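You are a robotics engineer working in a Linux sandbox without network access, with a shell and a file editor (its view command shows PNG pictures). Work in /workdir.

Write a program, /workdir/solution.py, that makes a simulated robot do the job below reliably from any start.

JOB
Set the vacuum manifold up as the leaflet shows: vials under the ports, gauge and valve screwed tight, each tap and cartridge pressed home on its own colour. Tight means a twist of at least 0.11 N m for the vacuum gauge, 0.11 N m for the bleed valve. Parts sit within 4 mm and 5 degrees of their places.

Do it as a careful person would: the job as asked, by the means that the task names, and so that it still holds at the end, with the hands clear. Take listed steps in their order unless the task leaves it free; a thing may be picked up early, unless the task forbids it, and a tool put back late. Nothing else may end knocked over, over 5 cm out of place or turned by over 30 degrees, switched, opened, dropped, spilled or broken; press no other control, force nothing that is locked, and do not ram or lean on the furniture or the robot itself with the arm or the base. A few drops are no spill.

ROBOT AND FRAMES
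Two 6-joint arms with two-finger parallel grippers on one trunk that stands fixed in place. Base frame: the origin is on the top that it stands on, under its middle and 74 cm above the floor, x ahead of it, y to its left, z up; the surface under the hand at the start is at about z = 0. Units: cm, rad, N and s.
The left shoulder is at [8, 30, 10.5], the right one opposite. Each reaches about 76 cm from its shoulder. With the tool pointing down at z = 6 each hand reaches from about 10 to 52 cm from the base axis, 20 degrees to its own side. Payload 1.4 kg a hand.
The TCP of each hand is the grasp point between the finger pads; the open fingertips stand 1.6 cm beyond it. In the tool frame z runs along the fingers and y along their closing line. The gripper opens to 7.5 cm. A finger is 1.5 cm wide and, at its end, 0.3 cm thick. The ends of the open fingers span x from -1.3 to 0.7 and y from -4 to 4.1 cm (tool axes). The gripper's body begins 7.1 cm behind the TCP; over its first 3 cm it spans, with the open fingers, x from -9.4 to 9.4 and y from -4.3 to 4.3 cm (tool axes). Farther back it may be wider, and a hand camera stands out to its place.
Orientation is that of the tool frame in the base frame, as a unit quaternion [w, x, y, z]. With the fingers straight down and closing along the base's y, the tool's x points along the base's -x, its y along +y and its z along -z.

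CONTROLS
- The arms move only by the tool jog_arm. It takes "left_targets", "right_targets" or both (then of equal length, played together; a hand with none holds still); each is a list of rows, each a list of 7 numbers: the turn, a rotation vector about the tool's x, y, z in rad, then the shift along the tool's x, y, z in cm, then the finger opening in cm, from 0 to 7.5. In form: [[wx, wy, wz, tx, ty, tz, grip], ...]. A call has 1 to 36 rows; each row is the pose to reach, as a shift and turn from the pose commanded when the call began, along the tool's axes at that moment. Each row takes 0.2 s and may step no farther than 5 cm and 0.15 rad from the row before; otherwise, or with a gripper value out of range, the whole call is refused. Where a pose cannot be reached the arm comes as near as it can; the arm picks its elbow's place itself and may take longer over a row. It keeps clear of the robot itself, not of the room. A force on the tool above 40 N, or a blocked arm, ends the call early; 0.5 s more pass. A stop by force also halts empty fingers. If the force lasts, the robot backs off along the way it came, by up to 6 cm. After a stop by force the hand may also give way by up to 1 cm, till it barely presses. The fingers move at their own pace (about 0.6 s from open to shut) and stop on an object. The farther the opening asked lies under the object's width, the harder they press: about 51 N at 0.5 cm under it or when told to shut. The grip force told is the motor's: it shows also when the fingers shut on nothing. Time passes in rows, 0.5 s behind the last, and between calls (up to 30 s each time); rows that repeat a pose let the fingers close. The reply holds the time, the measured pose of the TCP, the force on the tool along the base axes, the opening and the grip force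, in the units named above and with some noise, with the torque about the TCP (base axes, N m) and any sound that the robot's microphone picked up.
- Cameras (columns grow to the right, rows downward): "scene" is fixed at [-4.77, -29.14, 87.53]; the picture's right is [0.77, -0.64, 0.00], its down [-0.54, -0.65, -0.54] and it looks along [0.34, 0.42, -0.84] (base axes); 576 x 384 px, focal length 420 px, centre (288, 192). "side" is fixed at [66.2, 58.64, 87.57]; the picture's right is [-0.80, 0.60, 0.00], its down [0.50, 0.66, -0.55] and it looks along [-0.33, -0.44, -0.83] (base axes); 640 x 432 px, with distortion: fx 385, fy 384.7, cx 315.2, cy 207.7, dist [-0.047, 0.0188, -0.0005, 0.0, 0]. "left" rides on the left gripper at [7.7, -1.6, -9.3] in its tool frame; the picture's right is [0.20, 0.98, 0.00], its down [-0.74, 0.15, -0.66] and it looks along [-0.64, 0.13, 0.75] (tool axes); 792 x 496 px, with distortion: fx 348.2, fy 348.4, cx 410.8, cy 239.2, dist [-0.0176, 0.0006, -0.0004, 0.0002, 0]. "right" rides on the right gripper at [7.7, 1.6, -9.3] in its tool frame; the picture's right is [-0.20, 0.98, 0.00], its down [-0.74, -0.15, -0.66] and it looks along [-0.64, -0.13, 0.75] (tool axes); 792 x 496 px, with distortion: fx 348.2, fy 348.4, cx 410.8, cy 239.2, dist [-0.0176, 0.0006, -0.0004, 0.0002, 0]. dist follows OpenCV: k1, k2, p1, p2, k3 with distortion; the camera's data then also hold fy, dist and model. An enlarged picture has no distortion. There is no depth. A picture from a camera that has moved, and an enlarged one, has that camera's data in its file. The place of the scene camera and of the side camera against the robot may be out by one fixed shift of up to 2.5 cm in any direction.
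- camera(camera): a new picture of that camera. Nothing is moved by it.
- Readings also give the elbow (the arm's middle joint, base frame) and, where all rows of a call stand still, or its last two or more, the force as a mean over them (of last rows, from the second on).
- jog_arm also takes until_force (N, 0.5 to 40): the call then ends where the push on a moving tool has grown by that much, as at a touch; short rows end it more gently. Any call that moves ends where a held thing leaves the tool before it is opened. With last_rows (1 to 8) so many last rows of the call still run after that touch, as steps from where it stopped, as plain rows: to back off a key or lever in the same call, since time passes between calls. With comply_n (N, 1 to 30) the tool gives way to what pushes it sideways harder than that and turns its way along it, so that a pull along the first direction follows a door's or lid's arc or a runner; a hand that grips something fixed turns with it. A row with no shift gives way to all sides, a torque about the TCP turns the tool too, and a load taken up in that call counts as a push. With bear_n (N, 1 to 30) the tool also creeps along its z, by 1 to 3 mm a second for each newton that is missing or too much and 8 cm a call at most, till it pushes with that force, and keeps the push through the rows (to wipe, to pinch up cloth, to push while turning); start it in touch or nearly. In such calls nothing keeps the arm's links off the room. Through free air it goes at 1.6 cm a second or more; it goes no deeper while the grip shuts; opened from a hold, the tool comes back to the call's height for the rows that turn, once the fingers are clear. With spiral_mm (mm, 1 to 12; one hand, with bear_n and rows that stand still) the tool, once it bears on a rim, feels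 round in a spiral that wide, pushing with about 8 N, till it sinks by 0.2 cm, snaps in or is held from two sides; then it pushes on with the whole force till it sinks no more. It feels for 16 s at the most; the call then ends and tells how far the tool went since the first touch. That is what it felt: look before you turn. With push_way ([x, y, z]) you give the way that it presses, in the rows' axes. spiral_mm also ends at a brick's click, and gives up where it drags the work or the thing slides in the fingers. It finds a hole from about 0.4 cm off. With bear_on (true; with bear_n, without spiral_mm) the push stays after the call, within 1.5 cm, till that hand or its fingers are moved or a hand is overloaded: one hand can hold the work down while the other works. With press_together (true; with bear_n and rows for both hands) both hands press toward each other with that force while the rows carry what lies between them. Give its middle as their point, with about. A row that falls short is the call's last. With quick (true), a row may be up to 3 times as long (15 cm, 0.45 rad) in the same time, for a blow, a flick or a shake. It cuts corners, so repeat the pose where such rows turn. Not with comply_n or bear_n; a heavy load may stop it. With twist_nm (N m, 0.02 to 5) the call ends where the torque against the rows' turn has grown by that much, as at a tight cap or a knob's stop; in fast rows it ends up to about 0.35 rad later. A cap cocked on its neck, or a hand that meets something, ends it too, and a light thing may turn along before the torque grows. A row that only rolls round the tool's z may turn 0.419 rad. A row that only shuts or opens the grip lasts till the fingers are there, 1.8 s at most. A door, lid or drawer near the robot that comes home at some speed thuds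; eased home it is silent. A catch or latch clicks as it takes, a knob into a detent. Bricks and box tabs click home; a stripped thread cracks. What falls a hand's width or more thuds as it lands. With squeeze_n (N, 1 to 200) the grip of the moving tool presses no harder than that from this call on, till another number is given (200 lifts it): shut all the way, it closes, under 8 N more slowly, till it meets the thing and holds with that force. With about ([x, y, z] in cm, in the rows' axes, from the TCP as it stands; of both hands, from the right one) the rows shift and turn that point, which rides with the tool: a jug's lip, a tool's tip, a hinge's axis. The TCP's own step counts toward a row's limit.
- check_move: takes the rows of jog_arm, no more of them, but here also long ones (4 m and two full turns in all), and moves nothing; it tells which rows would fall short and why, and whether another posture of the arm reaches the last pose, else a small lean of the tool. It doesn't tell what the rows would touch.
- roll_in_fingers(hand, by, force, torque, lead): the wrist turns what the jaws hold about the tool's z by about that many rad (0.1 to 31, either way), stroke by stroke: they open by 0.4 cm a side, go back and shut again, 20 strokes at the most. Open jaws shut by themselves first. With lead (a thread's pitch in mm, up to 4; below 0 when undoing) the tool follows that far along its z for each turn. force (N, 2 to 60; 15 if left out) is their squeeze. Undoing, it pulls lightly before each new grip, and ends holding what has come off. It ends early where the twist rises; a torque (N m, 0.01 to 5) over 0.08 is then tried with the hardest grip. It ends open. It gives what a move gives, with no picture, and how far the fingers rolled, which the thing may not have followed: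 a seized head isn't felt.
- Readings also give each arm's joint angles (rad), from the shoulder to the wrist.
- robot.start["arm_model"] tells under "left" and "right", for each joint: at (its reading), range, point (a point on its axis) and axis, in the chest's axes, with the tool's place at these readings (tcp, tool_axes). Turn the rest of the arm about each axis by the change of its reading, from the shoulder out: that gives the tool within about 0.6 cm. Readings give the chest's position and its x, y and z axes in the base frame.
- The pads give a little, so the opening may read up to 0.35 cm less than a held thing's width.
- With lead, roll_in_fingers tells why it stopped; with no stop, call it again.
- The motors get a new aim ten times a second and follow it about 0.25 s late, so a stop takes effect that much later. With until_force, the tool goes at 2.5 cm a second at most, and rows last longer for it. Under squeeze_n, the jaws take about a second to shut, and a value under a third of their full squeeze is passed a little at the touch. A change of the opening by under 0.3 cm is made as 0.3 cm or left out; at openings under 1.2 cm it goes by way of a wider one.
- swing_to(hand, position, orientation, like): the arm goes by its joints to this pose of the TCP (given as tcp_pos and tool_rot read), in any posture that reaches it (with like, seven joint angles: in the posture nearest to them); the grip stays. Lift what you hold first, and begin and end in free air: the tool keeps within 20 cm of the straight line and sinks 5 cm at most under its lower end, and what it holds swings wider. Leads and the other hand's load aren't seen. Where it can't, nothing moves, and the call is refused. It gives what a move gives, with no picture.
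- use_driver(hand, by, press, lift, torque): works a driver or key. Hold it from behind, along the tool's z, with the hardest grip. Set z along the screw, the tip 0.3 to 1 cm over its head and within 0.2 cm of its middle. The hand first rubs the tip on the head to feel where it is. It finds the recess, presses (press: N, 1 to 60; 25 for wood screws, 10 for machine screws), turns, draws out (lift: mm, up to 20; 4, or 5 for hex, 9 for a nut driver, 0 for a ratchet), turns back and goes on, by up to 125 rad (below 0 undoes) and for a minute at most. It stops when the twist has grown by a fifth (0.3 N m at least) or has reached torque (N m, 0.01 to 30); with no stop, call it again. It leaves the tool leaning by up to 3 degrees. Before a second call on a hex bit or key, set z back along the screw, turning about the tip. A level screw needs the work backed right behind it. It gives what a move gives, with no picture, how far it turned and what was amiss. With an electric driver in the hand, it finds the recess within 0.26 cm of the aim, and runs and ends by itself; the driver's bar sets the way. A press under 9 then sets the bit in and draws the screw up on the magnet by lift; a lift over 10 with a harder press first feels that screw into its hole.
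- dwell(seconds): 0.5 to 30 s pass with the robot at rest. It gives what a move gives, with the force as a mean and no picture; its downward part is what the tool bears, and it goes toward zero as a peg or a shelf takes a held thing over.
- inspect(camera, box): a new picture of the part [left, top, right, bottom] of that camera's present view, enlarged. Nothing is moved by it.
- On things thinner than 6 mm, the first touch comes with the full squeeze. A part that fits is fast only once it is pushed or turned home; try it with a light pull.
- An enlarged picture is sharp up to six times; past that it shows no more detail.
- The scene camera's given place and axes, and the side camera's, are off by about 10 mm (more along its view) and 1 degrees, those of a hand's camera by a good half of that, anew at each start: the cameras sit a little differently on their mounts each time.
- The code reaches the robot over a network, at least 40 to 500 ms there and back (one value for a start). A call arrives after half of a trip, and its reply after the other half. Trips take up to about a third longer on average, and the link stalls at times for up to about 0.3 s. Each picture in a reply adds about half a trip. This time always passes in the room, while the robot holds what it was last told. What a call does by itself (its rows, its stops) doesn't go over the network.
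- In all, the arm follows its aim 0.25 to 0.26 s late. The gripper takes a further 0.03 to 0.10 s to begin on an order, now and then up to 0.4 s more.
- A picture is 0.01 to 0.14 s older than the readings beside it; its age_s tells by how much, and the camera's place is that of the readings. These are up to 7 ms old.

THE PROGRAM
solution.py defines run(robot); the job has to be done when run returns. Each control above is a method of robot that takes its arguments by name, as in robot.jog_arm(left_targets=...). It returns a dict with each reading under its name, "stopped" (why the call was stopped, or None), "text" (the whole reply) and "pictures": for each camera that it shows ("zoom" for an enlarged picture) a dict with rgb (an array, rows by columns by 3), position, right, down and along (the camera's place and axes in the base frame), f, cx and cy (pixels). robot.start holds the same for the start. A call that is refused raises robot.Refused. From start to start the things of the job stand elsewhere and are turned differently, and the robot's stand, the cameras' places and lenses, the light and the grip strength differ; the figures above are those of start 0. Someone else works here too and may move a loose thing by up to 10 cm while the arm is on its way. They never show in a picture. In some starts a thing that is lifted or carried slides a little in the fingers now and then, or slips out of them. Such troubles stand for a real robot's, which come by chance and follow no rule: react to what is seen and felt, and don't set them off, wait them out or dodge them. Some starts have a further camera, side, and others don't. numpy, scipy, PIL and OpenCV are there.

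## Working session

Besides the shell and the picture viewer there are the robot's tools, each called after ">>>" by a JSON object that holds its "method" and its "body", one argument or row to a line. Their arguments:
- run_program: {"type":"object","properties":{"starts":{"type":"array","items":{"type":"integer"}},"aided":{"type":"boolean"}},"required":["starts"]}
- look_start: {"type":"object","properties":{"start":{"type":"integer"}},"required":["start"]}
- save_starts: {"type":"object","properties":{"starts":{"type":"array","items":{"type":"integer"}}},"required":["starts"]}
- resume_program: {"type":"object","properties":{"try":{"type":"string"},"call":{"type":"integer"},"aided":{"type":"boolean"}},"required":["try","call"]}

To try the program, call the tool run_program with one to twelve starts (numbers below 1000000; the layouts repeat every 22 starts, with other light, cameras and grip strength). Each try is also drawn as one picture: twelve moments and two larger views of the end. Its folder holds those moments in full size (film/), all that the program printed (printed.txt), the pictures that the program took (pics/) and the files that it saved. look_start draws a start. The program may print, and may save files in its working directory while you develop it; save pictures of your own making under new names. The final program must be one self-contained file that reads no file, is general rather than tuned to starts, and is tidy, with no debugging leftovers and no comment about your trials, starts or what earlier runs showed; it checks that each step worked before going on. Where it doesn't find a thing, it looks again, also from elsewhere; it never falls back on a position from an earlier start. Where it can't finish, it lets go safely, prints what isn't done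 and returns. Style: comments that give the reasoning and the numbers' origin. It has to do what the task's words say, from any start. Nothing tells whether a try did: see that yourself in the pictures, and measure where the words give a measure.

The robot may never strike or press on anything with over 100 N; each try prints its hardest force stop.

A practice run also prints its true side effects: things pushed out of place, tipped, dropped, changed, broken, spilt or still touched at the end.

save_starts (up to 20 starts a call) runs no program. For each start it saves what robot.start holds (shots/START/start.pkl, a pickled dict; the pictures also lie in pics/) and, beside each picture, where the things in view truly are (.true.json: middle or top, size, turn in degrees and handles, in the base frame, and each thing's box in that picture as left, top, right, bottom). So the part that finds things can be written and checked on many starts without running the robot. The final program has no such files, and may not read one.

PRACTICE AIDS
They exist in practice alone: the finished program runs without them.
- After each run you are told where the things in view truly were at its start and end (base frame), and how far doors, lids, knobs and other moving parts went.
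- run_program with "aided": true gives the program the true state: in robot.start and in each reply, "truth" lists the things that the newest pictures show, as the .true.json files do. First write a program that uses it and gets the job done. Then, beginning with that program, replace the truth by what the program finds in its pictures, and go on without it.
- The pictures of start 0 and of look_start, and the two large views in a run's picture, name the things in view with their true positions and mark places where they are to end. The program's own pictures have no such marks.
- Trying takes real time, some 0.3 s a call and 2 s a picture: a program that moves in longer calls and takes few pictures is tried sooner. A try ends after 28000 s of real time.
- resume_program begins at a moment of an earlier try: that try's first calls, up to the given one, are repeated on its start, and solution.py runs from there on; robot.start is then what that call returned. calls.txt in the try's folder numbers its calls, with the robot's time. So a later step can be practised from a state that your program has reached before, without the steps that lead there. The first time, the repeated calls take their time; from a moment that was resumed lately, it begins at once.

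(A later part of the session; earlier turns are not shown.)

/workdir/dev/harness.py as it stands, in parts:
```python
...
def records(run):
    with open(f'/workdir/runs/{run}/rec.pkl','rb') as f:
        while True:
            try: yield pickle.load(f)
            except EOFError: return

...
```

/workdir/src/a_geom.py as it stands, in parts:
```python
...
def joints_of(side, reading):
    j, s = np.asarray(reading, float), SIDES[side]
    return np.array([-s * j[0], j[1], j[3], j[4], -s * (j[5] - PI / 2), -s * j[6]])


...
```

```bash
cd /workdir; ls runs; grep -h -n "press\|STOPPED\|push" runs/012*/log.txt runs/011*/log.txt runs/010_start4/log.txt | cut -c1-220 | head -50; cat src/e_world.py | sed -n 1,163p
```

```text
003_start2
004_start0
004_start1
004_start2
004_start3
005_start1
005_start23
005_start45
006_start0
006_start10
006_start13
006_start19
006_start2
006_start7
007_start0
007_start10
007_start19
007_start2
007_start7
008_start0
008_start11
008_start2
009_start0
009_start1
009_start10
009_start2
009_start3
009_start4
009_start5
009_start6
009_start7
009_start8
009_start9
010_start10
010_start12
010_start4
010_start9
011_start10
011_start4
011_start9
012_start4
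013_start4
185:[527 t820 c69 p155]    push [0.05 0.18 0.7 ] [0.6 0.3 7.2] left joints allow a turn about the tool's z of: [2.967, -1.222]
198:[550 t906 c70 p163] STOPPED roll_in_fingers the twist at the wrist rose to the torque asked for
202:[553 t962 c70 p165] STOPPED roll_in_fingers the grip shut on nothing
219:[597 t1024 c72 p175]    push [-0.18  0.29  0.35] [-4.   2.5  6.4] left joints allow a turn about the tool's z of: [2.094, -2.094]
242:[642 t1079 c73 p189]    push 10 [ 0.02 -0.06  0.06] [ 0.6  3.  12.8] right joints allow a turn about the tool's z of: [1.745, -1.047]
243:[643 t1081 c73 p189] STOPPED jog_arm stopped in row 5 (right hand): the arm was blocked; the commanded pose is now the measured one
258:[681 t1118 c74 p199] STOPPED jog_arm stopped in row 5 (right hand): the arm was blocked; the commanded pose is now the measured one
267:[707 t1143 c75 p205] STOPPED jog_arm stopped in row 2 (right hand): the arm was blocked; the commanded pose is now the measured one
from d_calib import *  #dev


# ======================================================================================
# The things on the bench, the hand as a cloud of balls, and the room between them
# ======================================================================================

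class Thing:
    """Something on the bench. pose is None while it is not known where it is."""

    def __init__(self, name, shape, kind=None, colour=None):
        self.name, self.shape, self.kind, self.colour = name, shape, kind or name, colour
        self.holder = self.grip = None      # the arm that has it, and the tool's pose in the thing's frame
        self.width = 0.0                    # between the jaws that hold it
        self.misses = 0                     # tries to set it in, since it was taken up
        self.pose = self.mark = None
        self.failed = []                    # hands and tool poses with which a try went wrong
        self.score = 0.0                    # the share of its edges that showed when it was found

    @property
    def pose(self):
        return self._pose

    @pose.setter
    def pose(self, M):
        self._pose, self.solids = None, []
        if M is not None:
            self._pose = trued(M)
            self.solids, self.last_seen = self.shape.placed(self._pose), M[:3, 3]

    def balls(self):
        """Balls (x, y, z, radius) that fill its solids, or for a plate line its rim."""
        out = []
        for s in self.shape.solids:
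            a, b, h = s.half
            if not s.is_round:
                r = min(h, 0.5)
                P = rectangle(span(max(a - r, 0)), span(max(b - r, 0)), r - h, int(a * 2) + 1, int(b * 2) + 1, corner=-0.2)
            elif h < 0.6 * a:
                r = max(h, 0.2)
                P = circle(0, 0, 0, max(a - r, 0), 10)
            else:
                r, P = a, line([0, 0, min(a / 2 - h, -0.01)], [0, 0, max(h - a / 2, 0.01)], int(2 * h / a))
            out.append(np.c_[apply(s.M, P[:, :3]), np.full(len(P), r)])
        return np.vstack(out)


# A finger's outline, measured in the hand's own pictures: z, its edge toward -x, and its thickness there.
# The other edge is straight, at x = 0.74, and the pad is flat.
FINGER = np.array([[-6.7, -9.4, 2.4], [-5.5, -9.4, 2.4], [-3.7, -5.0, 1.6], [-1.5, -2.8, 0.7], [0.1, -1.35, 0.42],
                   [1.07, -0.54, 0.27], [TIP, -0.3, 0.25]])
FINGER_BACK = 0.74


def finger_balls():
    """One finger, with its pad in the plane y = 0."""
    out, z = [], TIP - 0.125
    while z > -6:
        edge, thick = (np.interp(z, FINGER[:, 0], FINGER[:, k]) for k in (1, 2))
        r = thick / 2
        count = 2 + int((FINGER_BACK - edge - thick) / max(thick, 0.4))
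        out += [(x, r, z, r) for x in np.linspace(edge + r, FINGER_BACK - r, count)]
        if r > 0.25:        # the balls round the edges off: put the edges back
            out += [(edge + 0.1, 0.1, z, 0.1), (FINGER_BACK - 0.1, thick - 0.1, z, 0.1), (FINGER_BACK - 0.1, 0.1, z, 0.1)]
        z -= 0.3 + 0.3 * thick
    return np.array(out)


FINGER_BALLS = finger_balls()


@functools.lru_cache(maxsize=64)
def hand_balls(side, opening):
    """Fingers, rail, motor and camera. What is far from the fingertips is made fatter, as it errs more."""
    y = -2.0 * SIDES[side]
    rail = [(x, v, -7.9, 1.5) for x in np.linspace(-8.5, -0.3, 6) for v in np.linspace(-3.2, 3.2, 5)]
    motor = [(-4.4, 0, z, 3.6) for z in (-11.5, -14, -16.6)] + [(-8.3, v, -10, 1.8) for v in (-1.5, 1.5)]
    camera = [(x, y + v, z, 1.6) for x, z in ((8.6, -10.5), (9.7, -11.5), (8.6, -12.2)) for v in (-1.1, 1.1)]
    stalk = [(x, y * x / 9, -12, 2.0) for x in (0.5, 3, 5.5)]
    fingers = [(FINGER_BALLS + [0, opening / 2, 0, 0]) * [1, s, 1, 1] for s in (-1, 1)]
    balls = np.vstack([*fingers, rail, motor, camera, stalk])
    balls[:, 3] += 0.03 * np.maximum(-1.5 - balls[:, 2], 0)
    return balls


@functools.lru_cache(maxsize=64)
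def hand_solids(opening):
    """What of the hand hides things from a camera."""
    out = [box((-9.6, 0.8), span(4), (-9, -6.7)), cone(-20, -9, 3.2, x=-4.4)]
    for z0, z1 in ((0.5, TIP), (-0.3, 0.5), (-1.5, -0.3), (-2.6, -1.5), (-3.8, -2.6), (-6.7, -3.8)):
        edge, thick = (np.interp(z0, FINGER[:, 0], FINGER[:, k]) for k in (1, 2))
        out += [box((edge, FINGER_BACK), span(thick / 2, s * (opening + thick) / 2), (z0, z1)) for s in (-1, 1)]
    return out


def room_between(solids, P, radii, cap):
    """The least gap, up to cap, between the solids and each set of balls (P: sets x balls x 3)."""
    least = np.full(P.shape[:2], float(cap)).ravel()
    points, reach = P.reshape(-1, 3), np.tile(radii, len(P))
    low, high = (points - reach[:, None] - cap).T.copy(), (points + reach[:, None] + cap).T.copy()
    first, last = low.min(1, initial=np.inf), high.max(1, initial=-np.inf)
    for s in solids:
        a, b = s.centre - s.extent, s.centre + s.extent
        if (a < last).all() and (b > first).all():
            near = np.flatnonzero((low[2] < b[2]) & (low[1] < b[1]) & (high[1] > a[1]))
            near = near[(low[0, near] < b[0]) & (high[0, near] > a[0]) & (high[2, near] > a[2])]
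            if len(near):
                least[near] = np.minimum(least[near], s.gap(points[near]) - reach[near])
    return least.reshape(P.shape[:2]).min(1)


LINK_RADIUS = 4.6


def furniture():
    """The arms' feet and plates, and the scene camera's stand, as the side camera shows them."""
    out = [cone(0, 7, 6.5), rod(np.array([0, 0, 5.0]), np.array([-6, -6, 60]), 5)]
    for s in SIDES.values():
        out += [box((1, 10.8), span(10.5, 30 * s), (0, 1)), cone(0, 14, 5.2, x=6, y=30 * s)]
    return out


class World:
    def __init__(self):
        self.things, self.arms, self.fixed = {}, {}, furniture()

    def add(self, thing):
        self.things[thing.name] = thing
        return thing

    def solids(self, but=()):
        return [s for t in self.things.values() if t not in but and t.holder is None for s in t.solids]

    def opaque(self, but=()):
        return [s for t in self.things.values() if t not in but and t.holder is None
                and t.kind not in ("tank", "vial", "unseen") for s in t.solids]

    def screens(self, picture, but=()):
        """All that can hide a thing in this picture."""
        return picture.robot + self.opaque(but)

    def room(self, arm, Q, opening, cap=1.0, but=(), load=None):
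        """The least gap round the arm in each of the postures Q, and the height of the hand's lowest point.
        but: things that do not count; an arm among them counts as parked. load: balls that it carries (tool frame)."""
        F = arm.model.frames(Q)
        balls = hand_balls(arm.side, round(float(opening), 1))
        balls = balls if load is None else np.vstack([balls, load])
        P = apply(F[-1], balls[:, :3])
        shoulder, elbow, wrist, hand = (F[k][:, None, :3, 3] for k in (1, 2, 3, 4))
        t = np.linspace(0, 1, 7)[:, None]
        links = np.concatenate([shoulder + t[3:] * (elbow - shoulder), elbow + t[1:] * (wrist - elbow), hand], 1)
        others = [s for other in self.arms.values() if other is not arm
                  for q in ([other.parked] if other in but else [other.q, *other.planned]) for s in other.berth(q)]
        gap = room_between(self.fixed + others + self.solids(but), np.concatenate([P, links], 1),
                           np.r_[balls[:, 3], np.full(links.shape[1], LINK_RADIUS)], cap)
        # The hand, and above all its camera, can also meet its own arm.
        big = (balls[:, 3] > 1) & (balls[:, 3] < 3)
        for a, b, size in ((shoulder, elbow, LINK_RADIUS), (elbow, wrist, LINK_RADIUS - 1)):
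            along = np.clip(((P[:, big] - a) * (b - a)).sum(2) / ((b - a) ** 2).sum(2), 0, 1)
            own = norm(P[:, big] - a - along[..., None] * (b - a), axis=2) - balls[big, 3] - size
            gap = np.minimum(gap, np.where(own.min(1) < 0, own.min(1), cap))
        return gap, (P[..., 2] - balls[:, 3] - 0.2 * (balls[:, 3] > 1)).min(1)
```

```bash
cd /workdir; cat src/j_survey.py
```

```text
from i_find import *  #dev
from harness import log  #dev


# ======================================================================================
# The first look round: calibrate both arms and picture the whole bench
# ======================================================================================

def point_doubt(points, covariance):
    """The largest standard deviation (cm) of points of a thing whose pose has this covariance."""
    J = np.concatenate([-skew(points), np.broadcast_to(np.eye(3), (len(points), 3, 3))], 2)
    return np.sqrt(np.einsum("nij,jk,nik->n", J, covariance, J).max() / 3)


class Scout:
    def __init__(self, robot):
        self.world, self.survey = World(), Survey()
        self.world.arms = self.arms = {side: Arm(robot, model) for side, model in self.survey.arms.items()}
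        self.eyes = Eyes(robot, self.world, self.survey)
        self.pictures, self.sighted, self.calibrating = [], set(), True
        add = self.world.add
        self.holders, self.leaflet = add(Thing("holders", holders_shape())), add(Thing("leaflet", leaflet_shape()))
        self.rack, self.cover = add(Thing("rack", rack_shape())), add(Thing("cover", cover_shape()))
        self.walls, self.unseen = add(Thing("walls", walls_shape())), add(Thing("unseen", unseen_shape()))
        self.unseen.pose, self.tank = np.eye(4), add(Thing("tank", tank_shape()))
        self.vials = [add(Thing(f"vial {k + 1}", vial_shape(), "vial")) for k in range(5)]
        self.fittings = [add(Thing("gauge", gauge_shape())), add(Thing("valve", valve_shape()))]
        self.taps, self.cartridges = ([add(Thing(f"{name} {kind}", shape(colour), kind, name)) for name, colour in COLOURS.items()]
                                      for kind, shape in (("tap", tap_shape), ("cartridge", cartridge_shape)))
        self.parts = self.vials + self.fittings + self.taps + self.cartridges

    def other(self, arm):
        return self.arms["left" if arm.side == "right" else "right"]

    def nearest(self, point):
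        return self.arms["left" if point[1] > 0 else "right"]

    def park(self, arm):
        if np.abs(arm.q - arm.parked).max() > 0.1:
            travel(self.world, arm, arm.model.tool(arm.parked))

    def reach(self, arm, M, opening=None):
        """Travel to a tool pose. The other arm makes way if it has to."""
        other, q = self.other(arm), arm.model.solve(M)[0]
        if other.load is None and self.world.room(arm, q[None], arm.grip, 2, self.world.things.values())[0] < 2:
            self.park(other)
        try:
            travel(self.world, arm, M, opening)
        except NoWay:
            if other.load is not None:
                raise
            self.park(other)
            travel(self.world, arm, M, opening)

    def go(self, arm, q, opening=7.5):
        """Take an arm to a posture for a picture. False if there is no way."""
        try:
            travel(self.world, arm, arm.model.tool(q), opening)
        except NoWay:
            return False
        return True

    def snap(self, arm):
        picture = self.eyes.take(arm)
        self.pictures.append(picture)
        if self.calibrating:
            if len(self.survey.finger_sightings[arm.side]) < 5:
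                self.sight_fingers(picture)
            for thing in (self.holders, self.cover, self.rack):
                self.sight(thing, picture)
            self.solve()
        return picture

    def sight_fingers(self, picture):
        """The fingers in a picture tie the camera to the place where things are gripped."""
        shape, tool = fingers_shape(picture.opening), self.survey.arms[picture.side].tool(picture.q)
        first = not self.survey.finger_sightings[picture.side]
        guesses = slide(shape, tool, picture, 1.5, keep=3) if first else [tool]
        result = max((fit(shape, M, [picture], spread(1, 0.7), narrowing(0.6 if first else 0.2, 0.06))
                      for M in guesses), key=lambda r: r.score)
        if result.score > 0.5:
            self.survey.add_fingers(picture, result)

    def sight(self, thing, picture):
        if (thing, picture) in self.sighted:
            return
        screens, result = self.world.screens(picture, [thing]), None
        if thing.mark is not None:
            outline = Outline(picture, thing.shape, thing.pose, screens)
            if len(outline.points) < 0.3 * outline.all or norm(thing.pose[:3, 3] - picture.pose[:3, 3]) > 55:
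                return
            doubt = self.survey.doubt(picture.side, picture.q, thing.pose, thing.mark)
            reach = 0.25 + 2.5 * point_doubt(outline.points, doubt)
            if reach < 1.3:
                result = fit(thing.shape, thing.pose, [picture], 4 * doubt + spread(0.3, 0.1),
                             narrowing(reach, 0.12), lambda p: screens)
                # Once it lies on the right edges, the picture alone is to speak.
                result = fit(thing.shape, result.pose, [picture], spread(3, 1), (0.15, 0.1), lambda p: screens)
        if result is None or result.score < 0.5:
            result = find_pattern(thing, picture, screens) if thing.kind in PATTERNS else None
        if result is None or (thing.mark is not None and norm(result.pose[:3, 3] - thing.pose[:3, 3]) > 9):
            return
        if thing.mark is None:
            if result.score < 0.6 or result.seen < 150:
                return
            thing.mark = Mark(result.pose)
        self.sighted.add((thing, picture))
        self.survey.add(picture, thing.mark, result)

    def solve(self):
        self.survey.solve(3)
        for thing in self.world.things.values():
            if thing.mark is not None:
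                thing.pose = thing.mark.pose
        for picture in self.pictures:
            before = picture.pose
            self.survey.update(picture)
            picture.robot = [s.moved(picture.pose @ inv(before)) for s in picture.robot]
        if self.holders.pose is not None:
            self.walls.pose = self.holders.pose
            # An arm is parked folded and turned outward, the right one only as far as the wall lets it.
            self.arms["right"].parked[0] = np.interp(self.walls.pose[1, 3], [-35, -27, -10], [-1, -0.6, 0])

    def find_holders(self):
        """The right hand starts beside them. Till they are found, it keeps to the room that it started in."""
        arm = self.arms["right"]
        beside = arm.tool[1, 3]
        self.walls.pose = flat(40, beside + 27)
        for each in self.arms.values():
            each.anchor(each.read - [0, 0.4, 0, 0.15, 0, 0])
        self.park(self.arms["left"])
        patch = np.array(list(itertools.product(np.linspace(-11, 11, 5), np.linspace(-13, 26, 7), [2])))
        for off in (24, 24, 10, 38, 24, 0):
            P = patch + [40, beside + off, 0]
            Q = self.eyes.viewpoints(arm, P.mean(0), (28, 40), (50, 90))
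            worth = self.eyes.shown(arm.side, arm.model.camera(Q), P, arm.grip).mean(1) + RANDOM.uniform(0, 0.2, len(Q))
            if any(self.go(arm, q) for q in Q[np.argsort(-worth)[:4]]):
                self.snap(arm)
            if self.holders.mark is not None:
                return
        raise Trouble("the holder blocks were not found")

    def calibration_view(self, arm):
        """Go where a sighting of a known thing tells most about the arm's flaws."""
        marked = [t for t in (self.holders, self.cover, self.rack) if t.mark is not None]
        Q = self.eyes.viewpoints(arm, [t.pose[:3, 3] + [0, 0, 3] for t in marked], (20, 42), (30, 90), 300)
        cameras, worth = arm.model.camera(Q), np.zeros(len(Q))
        for thing in marked:
            P = apply(thing.pose, thing.shape.edges[::12, :3])
            share = self.eyes.shown(arm.side, cameras, P, arm.grip).mean(1)
            far = norm(cameras[:, :3, 3] - thing.pose[:3, 3], axis=1)
            # A whole thing seen from 25 cm gives its pose to about 0.15 degrees and 0.04 cm.
            sharp = np.linalg.inv(spread(0.15, 0.04)) * (share ** 2 * (share > 0.55) * (25 / far) ** 3)[:, None, None]
            gain = np.linalg.slogdet(np.eye(6) + sharp @ self.survey.doubt(arm.side, Q, thing.pose, thing.mark))[1]
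            worth = np.maximum(worth, gain) + 0.2 * np.minimum(worth, gain)
        for k in np.argsort(0.3 * np.abs(Q - arm.q).max(1) - worth)[:4]:
            if self.go(arm, Q[k]):
                return self.snap(arm)

    def bench_points(self):
        x, y = np.meshgrid(np.arange(9, 68, 2.5), np.arange(-34, 76, 2.5) + self.holders.pose[1, 3])
        P = np.c_[x.ravel(), y.ravel(), np.full(x.size, 0.8)]
        local = apply(inv(self.holders.pose), P)
        solids = self.world.fixed + self.holders.solids
        return P[(np.min([s.gap(P) for s in solids], 0) > 0.5) & ~((local[:, 0] > 20) & (np.abs(local[:, 1] - 25) < 23))]

    def covering_view(self, arm, P, distance=(24, 45), elevation=(45, 90), but=()):
        """Take the picture that adds most to what the pictures so far show of the points P."""
        solids = [s for t in self.world.things.values() if t.kind not in ("unseen", "vial", "walls") and t not in but
                  for s in t.solids]

        def sights(side, cameras):
            rays = cameras[:, None, :3, 3] - P
            sharp = np.minimum(1.35 * distance[0] / norm(rays, axis=2), 1) ** 2 * np.minimum(unit(rays)[..., 2] / 0.6, 1)
            return self.eyes.shown(side, cameras, P, 7.5, solids) * sharp, unit(rays)

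        had = [sights(p.side, p.pose[None]) for p in self.pictures]
        lack = np.exp(-1.2 * sum((w[0] for w, _ in had), np.zeros(len(P))))
        Q = self.eyes.viewpoints(arm, RANDOM.choice(P, 60, p=lack / lack.sum()), distance, elevation, 70)
        if not len(Q):
            return
        worth, rays = sights(arm.side, arm.model.camera(Q))
        for w, known in had:        # a second look from the same side tells little
            worth = worth * (1 - 0.7 * w * ((rays * known).sum(2) > 0.93))
        worth = worth @ lack
        for k in np.argsort(-worth / (1 + 0.05 * np.abs(Q - arm.q).max(1)))[:4]:
            if self.go(arm, Q[k]):
                self.snap(arm)
                return

    def look_at(self, P, count, **options):
        arm = self.nearest(P.mean(0))
        if norm(self.other(arm).tool[:2, 3] - P.mean(0)[:2]) < 35:
            self.park(self.other(arm))
        for _ in range(count):
            self.covering_view(arm, P, **options)

    def views(self, but=()):
        return [View(p, self.world.screens(p, but)) for p in self.pictures]

    def find_big(self, thing, low, high, foot):
        thing.pose = None
        views = self.views()
        if thing is self.leaflet:       # it stands behind the holders
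            guesses = [self.holders.pose @ flat(x, y, yaw) for x in (15.5, 19) for y in (22, 25, 28) for yaw in (-0.05, 0.05)]
        else:
            guesses = tank_guesses(views, low, high) if thing is self.tank else plate_guesses(thing, views, low, high, foot)
        result = fit_big(thing, guesses, views, self.world)
        log("big", thing.name, round(result.score, 2), result.seen, result.pose is not None and (result.pose[:2, 3], round(np.degrees(yaw_of(result.pose)))))  #dev
        if result.score > 0.3:
            thing.pose, thing.score = result.pose, result.score

    def search(self, things, P, rounds=6, foot=0.0):
        """Find these things near the points P in the pictures so far, and take more pictures till they are sure."""
        low, high = np.r_[P.min(0)[:2] - 5, 0.6], np.r_[P.max(0)[:2] + 5, P[:, 2].max() + 6.3]
        big, parts = ([t for t in things if (t.kind in KINDS) == small] for small in (False, True))
        for thing in things:
            thing.pose = None
        for thing in big:
            for k in range(rounds):
                self.find_big(thing, low - 8, high + 8, foot)
                if thing.pose is not None and (k or thing.score > 0.6):
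                    break
                if thing.pose is None:
                    for side in SIDES:
                        self.look_over(P, side, 2)
                else:       # once it is roughly known, picture all its corners at once
                    corners = apply(thing.pose, np.vstack([apply(s.M, lattice(-s.half, s.half, 2 * s.half.min()).reshape(-1, 3))
                                                           for s in thing.shape.solids[:4 - 3 * (thing is self.leaflet)]]))
                    self.look_at(corners[::len(corners) // 60 + 1], 2, distance=(30, 45), elevation=(30, 70), but=[thing])
            if self.calibrating and thing in (self.rack, self.cover) and thing.pose is not None:
                thing.mark = Mark(thing.pose)
                for picture in self.pictures:
                    self.sight(thing, picture)
                self.solve()
        if self.tank.pose is not None and self.leaflet.pose is not None:
            self.unseen.pose = None
        for k in range(rounds):
            unsure = [t for t in parts if t.pose is None or (t.score < SURE and k < 2)]
            if not unsure:
                break
            for thing in unsure:
                thing.pose = None
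            hints = find_parts(self.world, self.views(), unsure, low, high)
            log("parts", [(t.name, None if t.pose is None else round(float(t.score), 2)) for t in unsure if t.score < SURE or t.pose is None], len(hints))  #dev
            missing = any(t.pose is None for t in parts)
            if k == rounds - 1 or (k and not missing):
                break
            hints.sort(key=lambda point: point[1])
            while hints:        # one picture serves all places near each other
                near = [point for point in hints if norm(point - hints[0]) < 16]
                hints = [point for point in hints if norm(point - hints[0]) >= 16]
                self.look_at(np.vstack([point + [[0, 0, 0.8], [0.7, 0, 0.3], [-0.7, 0, 0.3]] for point in near]), 2,
                             distance=(19, 28), but=[t for t in parts if t.score < SURE])
            for side in SIDES if missing and k else ():
                self.look_over(P, side, 2)

    def look_over(self, P, side, count):
        own = P[P[:, 1] * SIDES[side] > -3]
        if len(own):
            self.look_at(own, count)

    def look_round(self):
        self.find_holders()
        P = self.bench_points()
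        for side in ("right", "left"):
            arm = self.arms[side]
            for _ in range(4):
                self.calibration_view(arm)
            self.look_over(P, side, 2 + (P[:, 1] * SIDES[side] > -3).sum() // 150)
            for _ in range(5):
                self.calibration_view(arm)
            if side == "right":
                self.park(arm)
        for picture in self.pictures:
            for thing in (self.holders, self.cover):
                self.sight(thing, picture)
        self.solve()
        self.search([self.leaflet, self.tank, self.rack] + [self.cover] * (self.cover.pose is None) + self.parts, P)
        self.calibrating = False
```

```bash
cd /workdir; sed -n 232,275p runs/012_start4/log.txt | cut -c1-200; cat > dev/p1.py <<'E'
from harness import *
from m_job import *
for n,name,k,o,tag,aims in records('012_start4'):
    if n in (641,642,643,644,680,681,682,706,707,708) and name=='jog_arm':
        side='left' if 'left_targets' in k else 'right'
        rows=np.array(k[side+'_targets'])
        print(n,side,len(rows),rows[-1],o[side+'_wrist_force'],o[side+'_torque'],o['stopped'], 'q',joints_of(side,o[side+'_joint angles']))
E
cd dev; python p1.py
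```

```text
[1163 t1780 c16 p148]    peck 8 start [-5.04  0.48 -4.34] left [ 4.83 -0.46 -2.08] force [ 2.1 -6.5 -7.7]
[1165 t1780 c17 p150]    measure [(0.65, 83, 0), (0.39, 110, 0), (0.0, 0, 0), (0.0, 0, 0)] grip [-0.2  -0.2  -0.    0.02 -0.02  0.  ] base [-0.1   0.1   0.    0.02 -0.03  0.02] cam [0. 0. 0. 0. 0. 0.]
        offset [ 4.86 -0.42 -2.12] tilt [ -4.5 -19.7] yaw -86.9 doubt [0.18 0.13 0.04]
[1171 t1792 c17 p150]    peck 9 start [-4.53  0.49 -4.29] left [ 5.47  0.04 -5.19] force [2.5 8.8 1.6]
[1173 t1792 c17 p152]    measure [(0.62, 90, 0), (0.6, 45, 36), (0.0, 0, 0), (0.0, 0, 0)] grip [ 0.2   0.3   0.   -0.01  0.01 -0.  ] base [ 0.1   0.   -0.   -0.18  0.87 -0.28] cam [0. 0. 0. 0. 0. 0.] 
        offset [ 5.81 -0.88 -4.88] tilt [ -1.7 -22.3] yaw -88.1 doubt [0.16 0.17 0.05]
[1174 t1797 c17 p152] TROUBLE the red tap does not go in
641 left 3 [-0.01  0.04 -0.09  0.98  0.01 -0.37  0.  ] [1.1, 0.4, -0.7] [-0.04, -0.05, -0.18] None q [-0.23  0.12  1.69  1.38 -0.01  1.36]
642 left 2 [0.   0.   0.   0.   0.   0.   5.97] [0.3, 1.3, -1.4] [0.03, -0.03, -0.1] None q [-0.23  0.12  1.69  1.38 -0.01  1.35]
682 left 2 [ 0.03 -0.04  0.01 -0.9  -0.61 -0.84  0.  ] [-0.5, 0.5, -4.8] [-0.01, 0.12, 0.08] None q [-0.47 -0.51  2.38  0.22  0.17  0.09]
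706 left 2 [ 0.   -0.   -0.   -0.07  0.03 -0.39  4.44] [-2.0, 2.7, -4.1] [0.01, -0.05, -0.06] None q [-0.57  0.15  1.46  1.44 -0.28 -1.32]
707 left 2 [ 0.   -0.   -0.01 -0.    0.07 -0.05  4.44] [1.2, 0.1, -1.5] [0.05, 0.02, -0.04] None q [-0.57  0.15  1.46  1.44 -0.28 -1.33]
708 left 2 [0. 0. 0. 0. 0. 0. 0.] [-1.9, 1.5, -3.8] [-0.01, -0.05, -0.06] None q [-0.57  0.15  1.46  1.44 -0.28 -1.33]
```

```bash
cd /workdir; grep -n "push\|STOPPED" runs/012*/log.txt runs/011*/log.txt runs/010_start4/log.txt | cut -c1-150 | head; sed -n 225,262p runs/011_start4/log.txt | cut -c1-220
```

```text
runs/010_start4/log.txt:185:[527 t820 c69 p155]    push [0.05 0.18 0.7 ] [0.6 0.3 7.2] left joints allow a turn about the tool's z of: [2.967, -1.222]
runs/010_start4/log.txt:198:[550 t906 c70 p163] STOPPED roll_in_fingers the twist at the wrist rose to the torque asked for
runs/010_start4/log.txt:202:[553 t962 c70 p165] STOPPED roll_in_fingers the grip shut on nothing
runs/010_start4/log.txt:219:[597 t1024 c72 p175]    push [-0.18  0.29  0.35] [-4.   2.5  6.4] left joints allow a turn about the tool's z of: [2.094, 
runs/010_start4/log.txt:242:[642 t1079 c73 p189]    push 10 [ 0.02 -0.06  0.06] [ 0.6  3.  12.8] right joints allow a turn about the tool's z of: [1.7
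runs/010_start4/log.txt:243:[643 t1081 c73 p189] STOPPED jog_arm stopped in row 5 (right hand): the arm was blocked; the commanded pose is now the mea
runs/010_start4/log.txt:258:[681 t1118 c74 p199] STOPPED jog_arm stopped in row 5 (right hand): the arm was blocked; the commanded pose is now the mea
runs/010_start4/log.txt:267:[707 t1143 c75 p205] STOPPED jog_arm stopped in row 2 (right hand): the arm was blocked; the commanded pose is now the mea
```

```bash
cd /workdir; sed -n 228,275p runs/010_start4/log.txt | cut -c1-200; cat runs/010_start4/calls.txt | sed -n 640,646p | cut -c1-400; ls runs/010_start4 | head -30 | tr '\n' ' '
```

```text
[607 t1031 c72 p181] TROUBLE the valve cannot be reached from the top
[607 t1031 c72 p181] PLAN red tap 2.6
[610 t1042 c72 p182] take red tap right slant 65 open 2.9 score 0.89 106 moved [-0.17  0.1   0.04] at [ 55.82 -19.55   0.61]
[617 t1051 c73 p182]    off [-0.03  0.25 -0.07] opening 0.98 want 1.12
[619 t1052 c73 p183]    in hand 0.8 93 [ 0.3   1.6  -0.9   0.23 -0.01  0.03] opening 0.98
[621 t1061 c73 p183]    watcher left stays worth 0.0 far 30 across 0.47 up 0.77
[628 t1066 c73 p185]    measure [(0.64, 83), (0.68, 41), (0.0, 0), (0.0, 0)] grip [-0.7  -1.1   0.1   0.03  0.01  0.15] base [-0.1  -0.2  -0.   -0.09  0.23 -0.28] cam [0. 0. 0. 0. 0. 0.] 
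        offset [-0.02  0.23  1.15] tilt [ 1.3 -0.2] yaw -115.5 doubt [0.23 0.08 0.05]
[634 t1071 c73 p187]    measure [(0.62, 84), (0.63, 41), (0.0, 0), (0.0, 0)] grip [-0.   -0.    0.1  -0.    0.01 -0.01] base [-0.   -0.1   0.1  -0.08 -0.02 -0.  ] cam [0. 0. 0. 0. 0. 0.] 
        offset [ 0.11 -0.07  1.01] tilt [0.5 1. ] yaw -115.1 doubt [0.2  0.08 0.05]
[638 t1075 c73 p187]    lined up [ 0.02 -0.07  0.16]
[639 t1077 c73 p187]    entered [-0.09 -0.15  0.51] aim -0.15 force [-0.9 -3.8  4.3]
[641 t1077 c73 p189]    measure [(0.63, 75), (0.51, 45), (0.0, 0), (0.0, 0)] grip [-0.1  -0.6  -0.1   0.02  0.01  0.01] base [ 0.    0.3   0.   -0.11 -0.08  0.01] cam [0. 0. 0. 0. 0. 0.] 
        offset [ 0.17 -0.08  0.45] tilt [0.3 2.1] yaw -115.8 doubt [0.24 0.11 0.05]
[642 t1079 c73 p189]    push 10 [ 0.02 -0.06  0.06] [ 0.6  3.  12.8] right joints allow a turn about the tool's z of: [1.745, -1.047]
[643 t1081 c73 p189] STOPPED jog_arm stopped in row 5 (right hand): the arm was blocked; the commanded pose is now the measured one
[643 t1081 c73 p189] TROUBLE the right arm stopped: stopped in row 5 (right hand): the arm was blocked; the commanded pose is now the measured one
[645 t1084 c73 p189]    watcher left stays worth 0.0 far 31 across 0.42 up 0.77
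[652 t1089 c74 p191]    measure [(0.5, 88), (0.38, 110), (0.0, 0), (0.0, 0)] grip [ 1.1  -0.2   0.2   0.02  0.09 -0.01] base [ 0.   -0.1  -0.3   0.42  0.47 -1.48] cam [0. 0. 0. 0. 0. 0.] 
        offset [ 0.02 -1.02  3.56] tilt [-1.1  3. ] yaw -121.1 doubt [0.23 0.07 0.05]
[659 t1095 c74 p193]    measure [(0.48, 89), (0.15, 137), (0.0, 0), (0.0, 0)] grip [-0.4   0.   -0.1  -0.02 -0.03 -0.  ] base [0. 0. 0. 0. 0. 0.] cam [0. 0. 0. 0. 0. 0.] 
        offset [-0.08 -0.9   3.26] tilt [1.4 5. ] yaw -122.6 doubt [0.24 0.18 0.11]
[666 t1101 c74 p195]    measure [(0.49, 89), (0.24, 104), (0.0, 0), (0.0, 0)] grip [-0.2  -0.4  -0.    0.03 -0.03 -0.  ] base [0. 0. 0. 0. 0. 0.] cam [0. 0. 0. 0. 0. 0.] 
        offset [ 0.09 -0.87  3.24] tilt [1.2 4.8] yaw -122.2 doubt [0.24 0.18 0.11]
[673 t1107 c74 p197]    measure [(0.48, 87), (0.21, 136), (0.0, 0), (0.0, 0)] grip [-0.   -0.4   0.1   0.02 -0.   -0.02] base [0. 0. 0. 0. 0. 0.] cam [0. 0. 0. 0. 0. 0.] 
        offset [ 0.06 -0.76  3.19] tilt [0.9 4.5] yaw -121.9 doubt [0.24 0.18 0.11]
[677 t1111 c74 p197]    lined up [-0.11 -0.82 -1.78]
[678 t1115 c74 p197]    entered [-0.11 -0.86  3.09] aim -0.15 force [-1.7  4.9 14.2]
[680 t1115 c74 p199]    measure [(0.48, 88), (0.16, 139), (0.0, 0), (0.0, 0)] grip [-0.7  -0.3  -0.    0.   -0.04  0.01] base [0. 0. 0. 0. 0. 0.] cam [0. 0. 0. 0. 0. 0.] 
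        offset [-0.   -0.84  3.06] tilt [1.9 5.4] yaw -122.0 doubt [0.31 0.25 0.16]
[681 t1118 c74 p199] STOPPED jog_arm stopped in row 5 (right hand): the arm was blocked; the commanded pose is now the measured one
[681 t1118 c74 p199] TROUBLE the right arm stopped: stopped in row 5 (right hand): the arm was blocked; the commanded pose is now the measured one
[683 t1122 c75 p199]    watcher left stays worth 0.0 far 32 across 0.62 up 0.79
[690 t1128 c75 p201]    measure [(0.06, 87), (0.4, 94), (0.0, 0), (0.0, 0)] grip [0. 0. 0. 0. 0. 0.] base [ 0.1  -0.3  -0.1  -0.11  0.88 -0.36] cam [0. 0. 0. 0. 0. 0.] 
        offset [-0.34 -1.2   3.44] tilt [1.7 3. ] yaw -77.9 doubt [0.28 0.31 0.23]
[697 t1133 c75 p203]    measure [(0.31, 87), (0.23, 31), (0.0, 0), (0.0, 0)] grip [ 0.    0.2   0.1  -0.01 -0.   -0.01] base [0. 0. 0. 0. 0. 0.] cam [0. 0. 0. 0. 0. 0.] 
        offset [ 0.03 -0.71  3.4 ] tilt [1.  4.7] yaw -77.1 doubt [0.21 0.22 0.12]
[704 t1139 c75 p205]    measure [(0.06, 88), (0.1, 110), (0.0, 0), (0.0, 0)] grip [0. 0. 0. 0. 0. 0.] base [0. 0. 0. 0. 0. 0.] cam [0. 0. 0. 0. 0. 0.] 
        offset [-0.18 -0.85  3.26] tilt [1.5 4.9] yaw -76.3 doubt [0.22 0.27 0.18]
[707 t1143 c75 p205] STOPPED jog_arm stopped in row 2 (right hand): the arm was blocked; the commanded pose is now the measured one
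[707 t1143 c75 p205] TROUBLE the right arm stopped: stopped in row 2 (right hand): the arm was blocked; the commanded pose is now the measured one
640 1076.9 s inspect
641 1077.1 s inspect
642 1078.7 s jog_arm
643 1080.8 s jog_arm
644 1081.6 s swing_to
645 1084.1 s jog_arm
646 1085.3 s jog_arm
calls.txt film film.png log.txt pics printed.txt s101.pkl s151.pkl s164.pkl s169.pkl s179.pkl s221.pkl s234.pkl s274.pkl s284.pkl s359.pkl s369.pkl s411.pkl s422.pkl s449.pkl s461.pkl s502.pkl s511.pkl s557.pkl s569.pkl s607.pkl s619.pkl s644.pkl s682.pkl s92.pkl 
```

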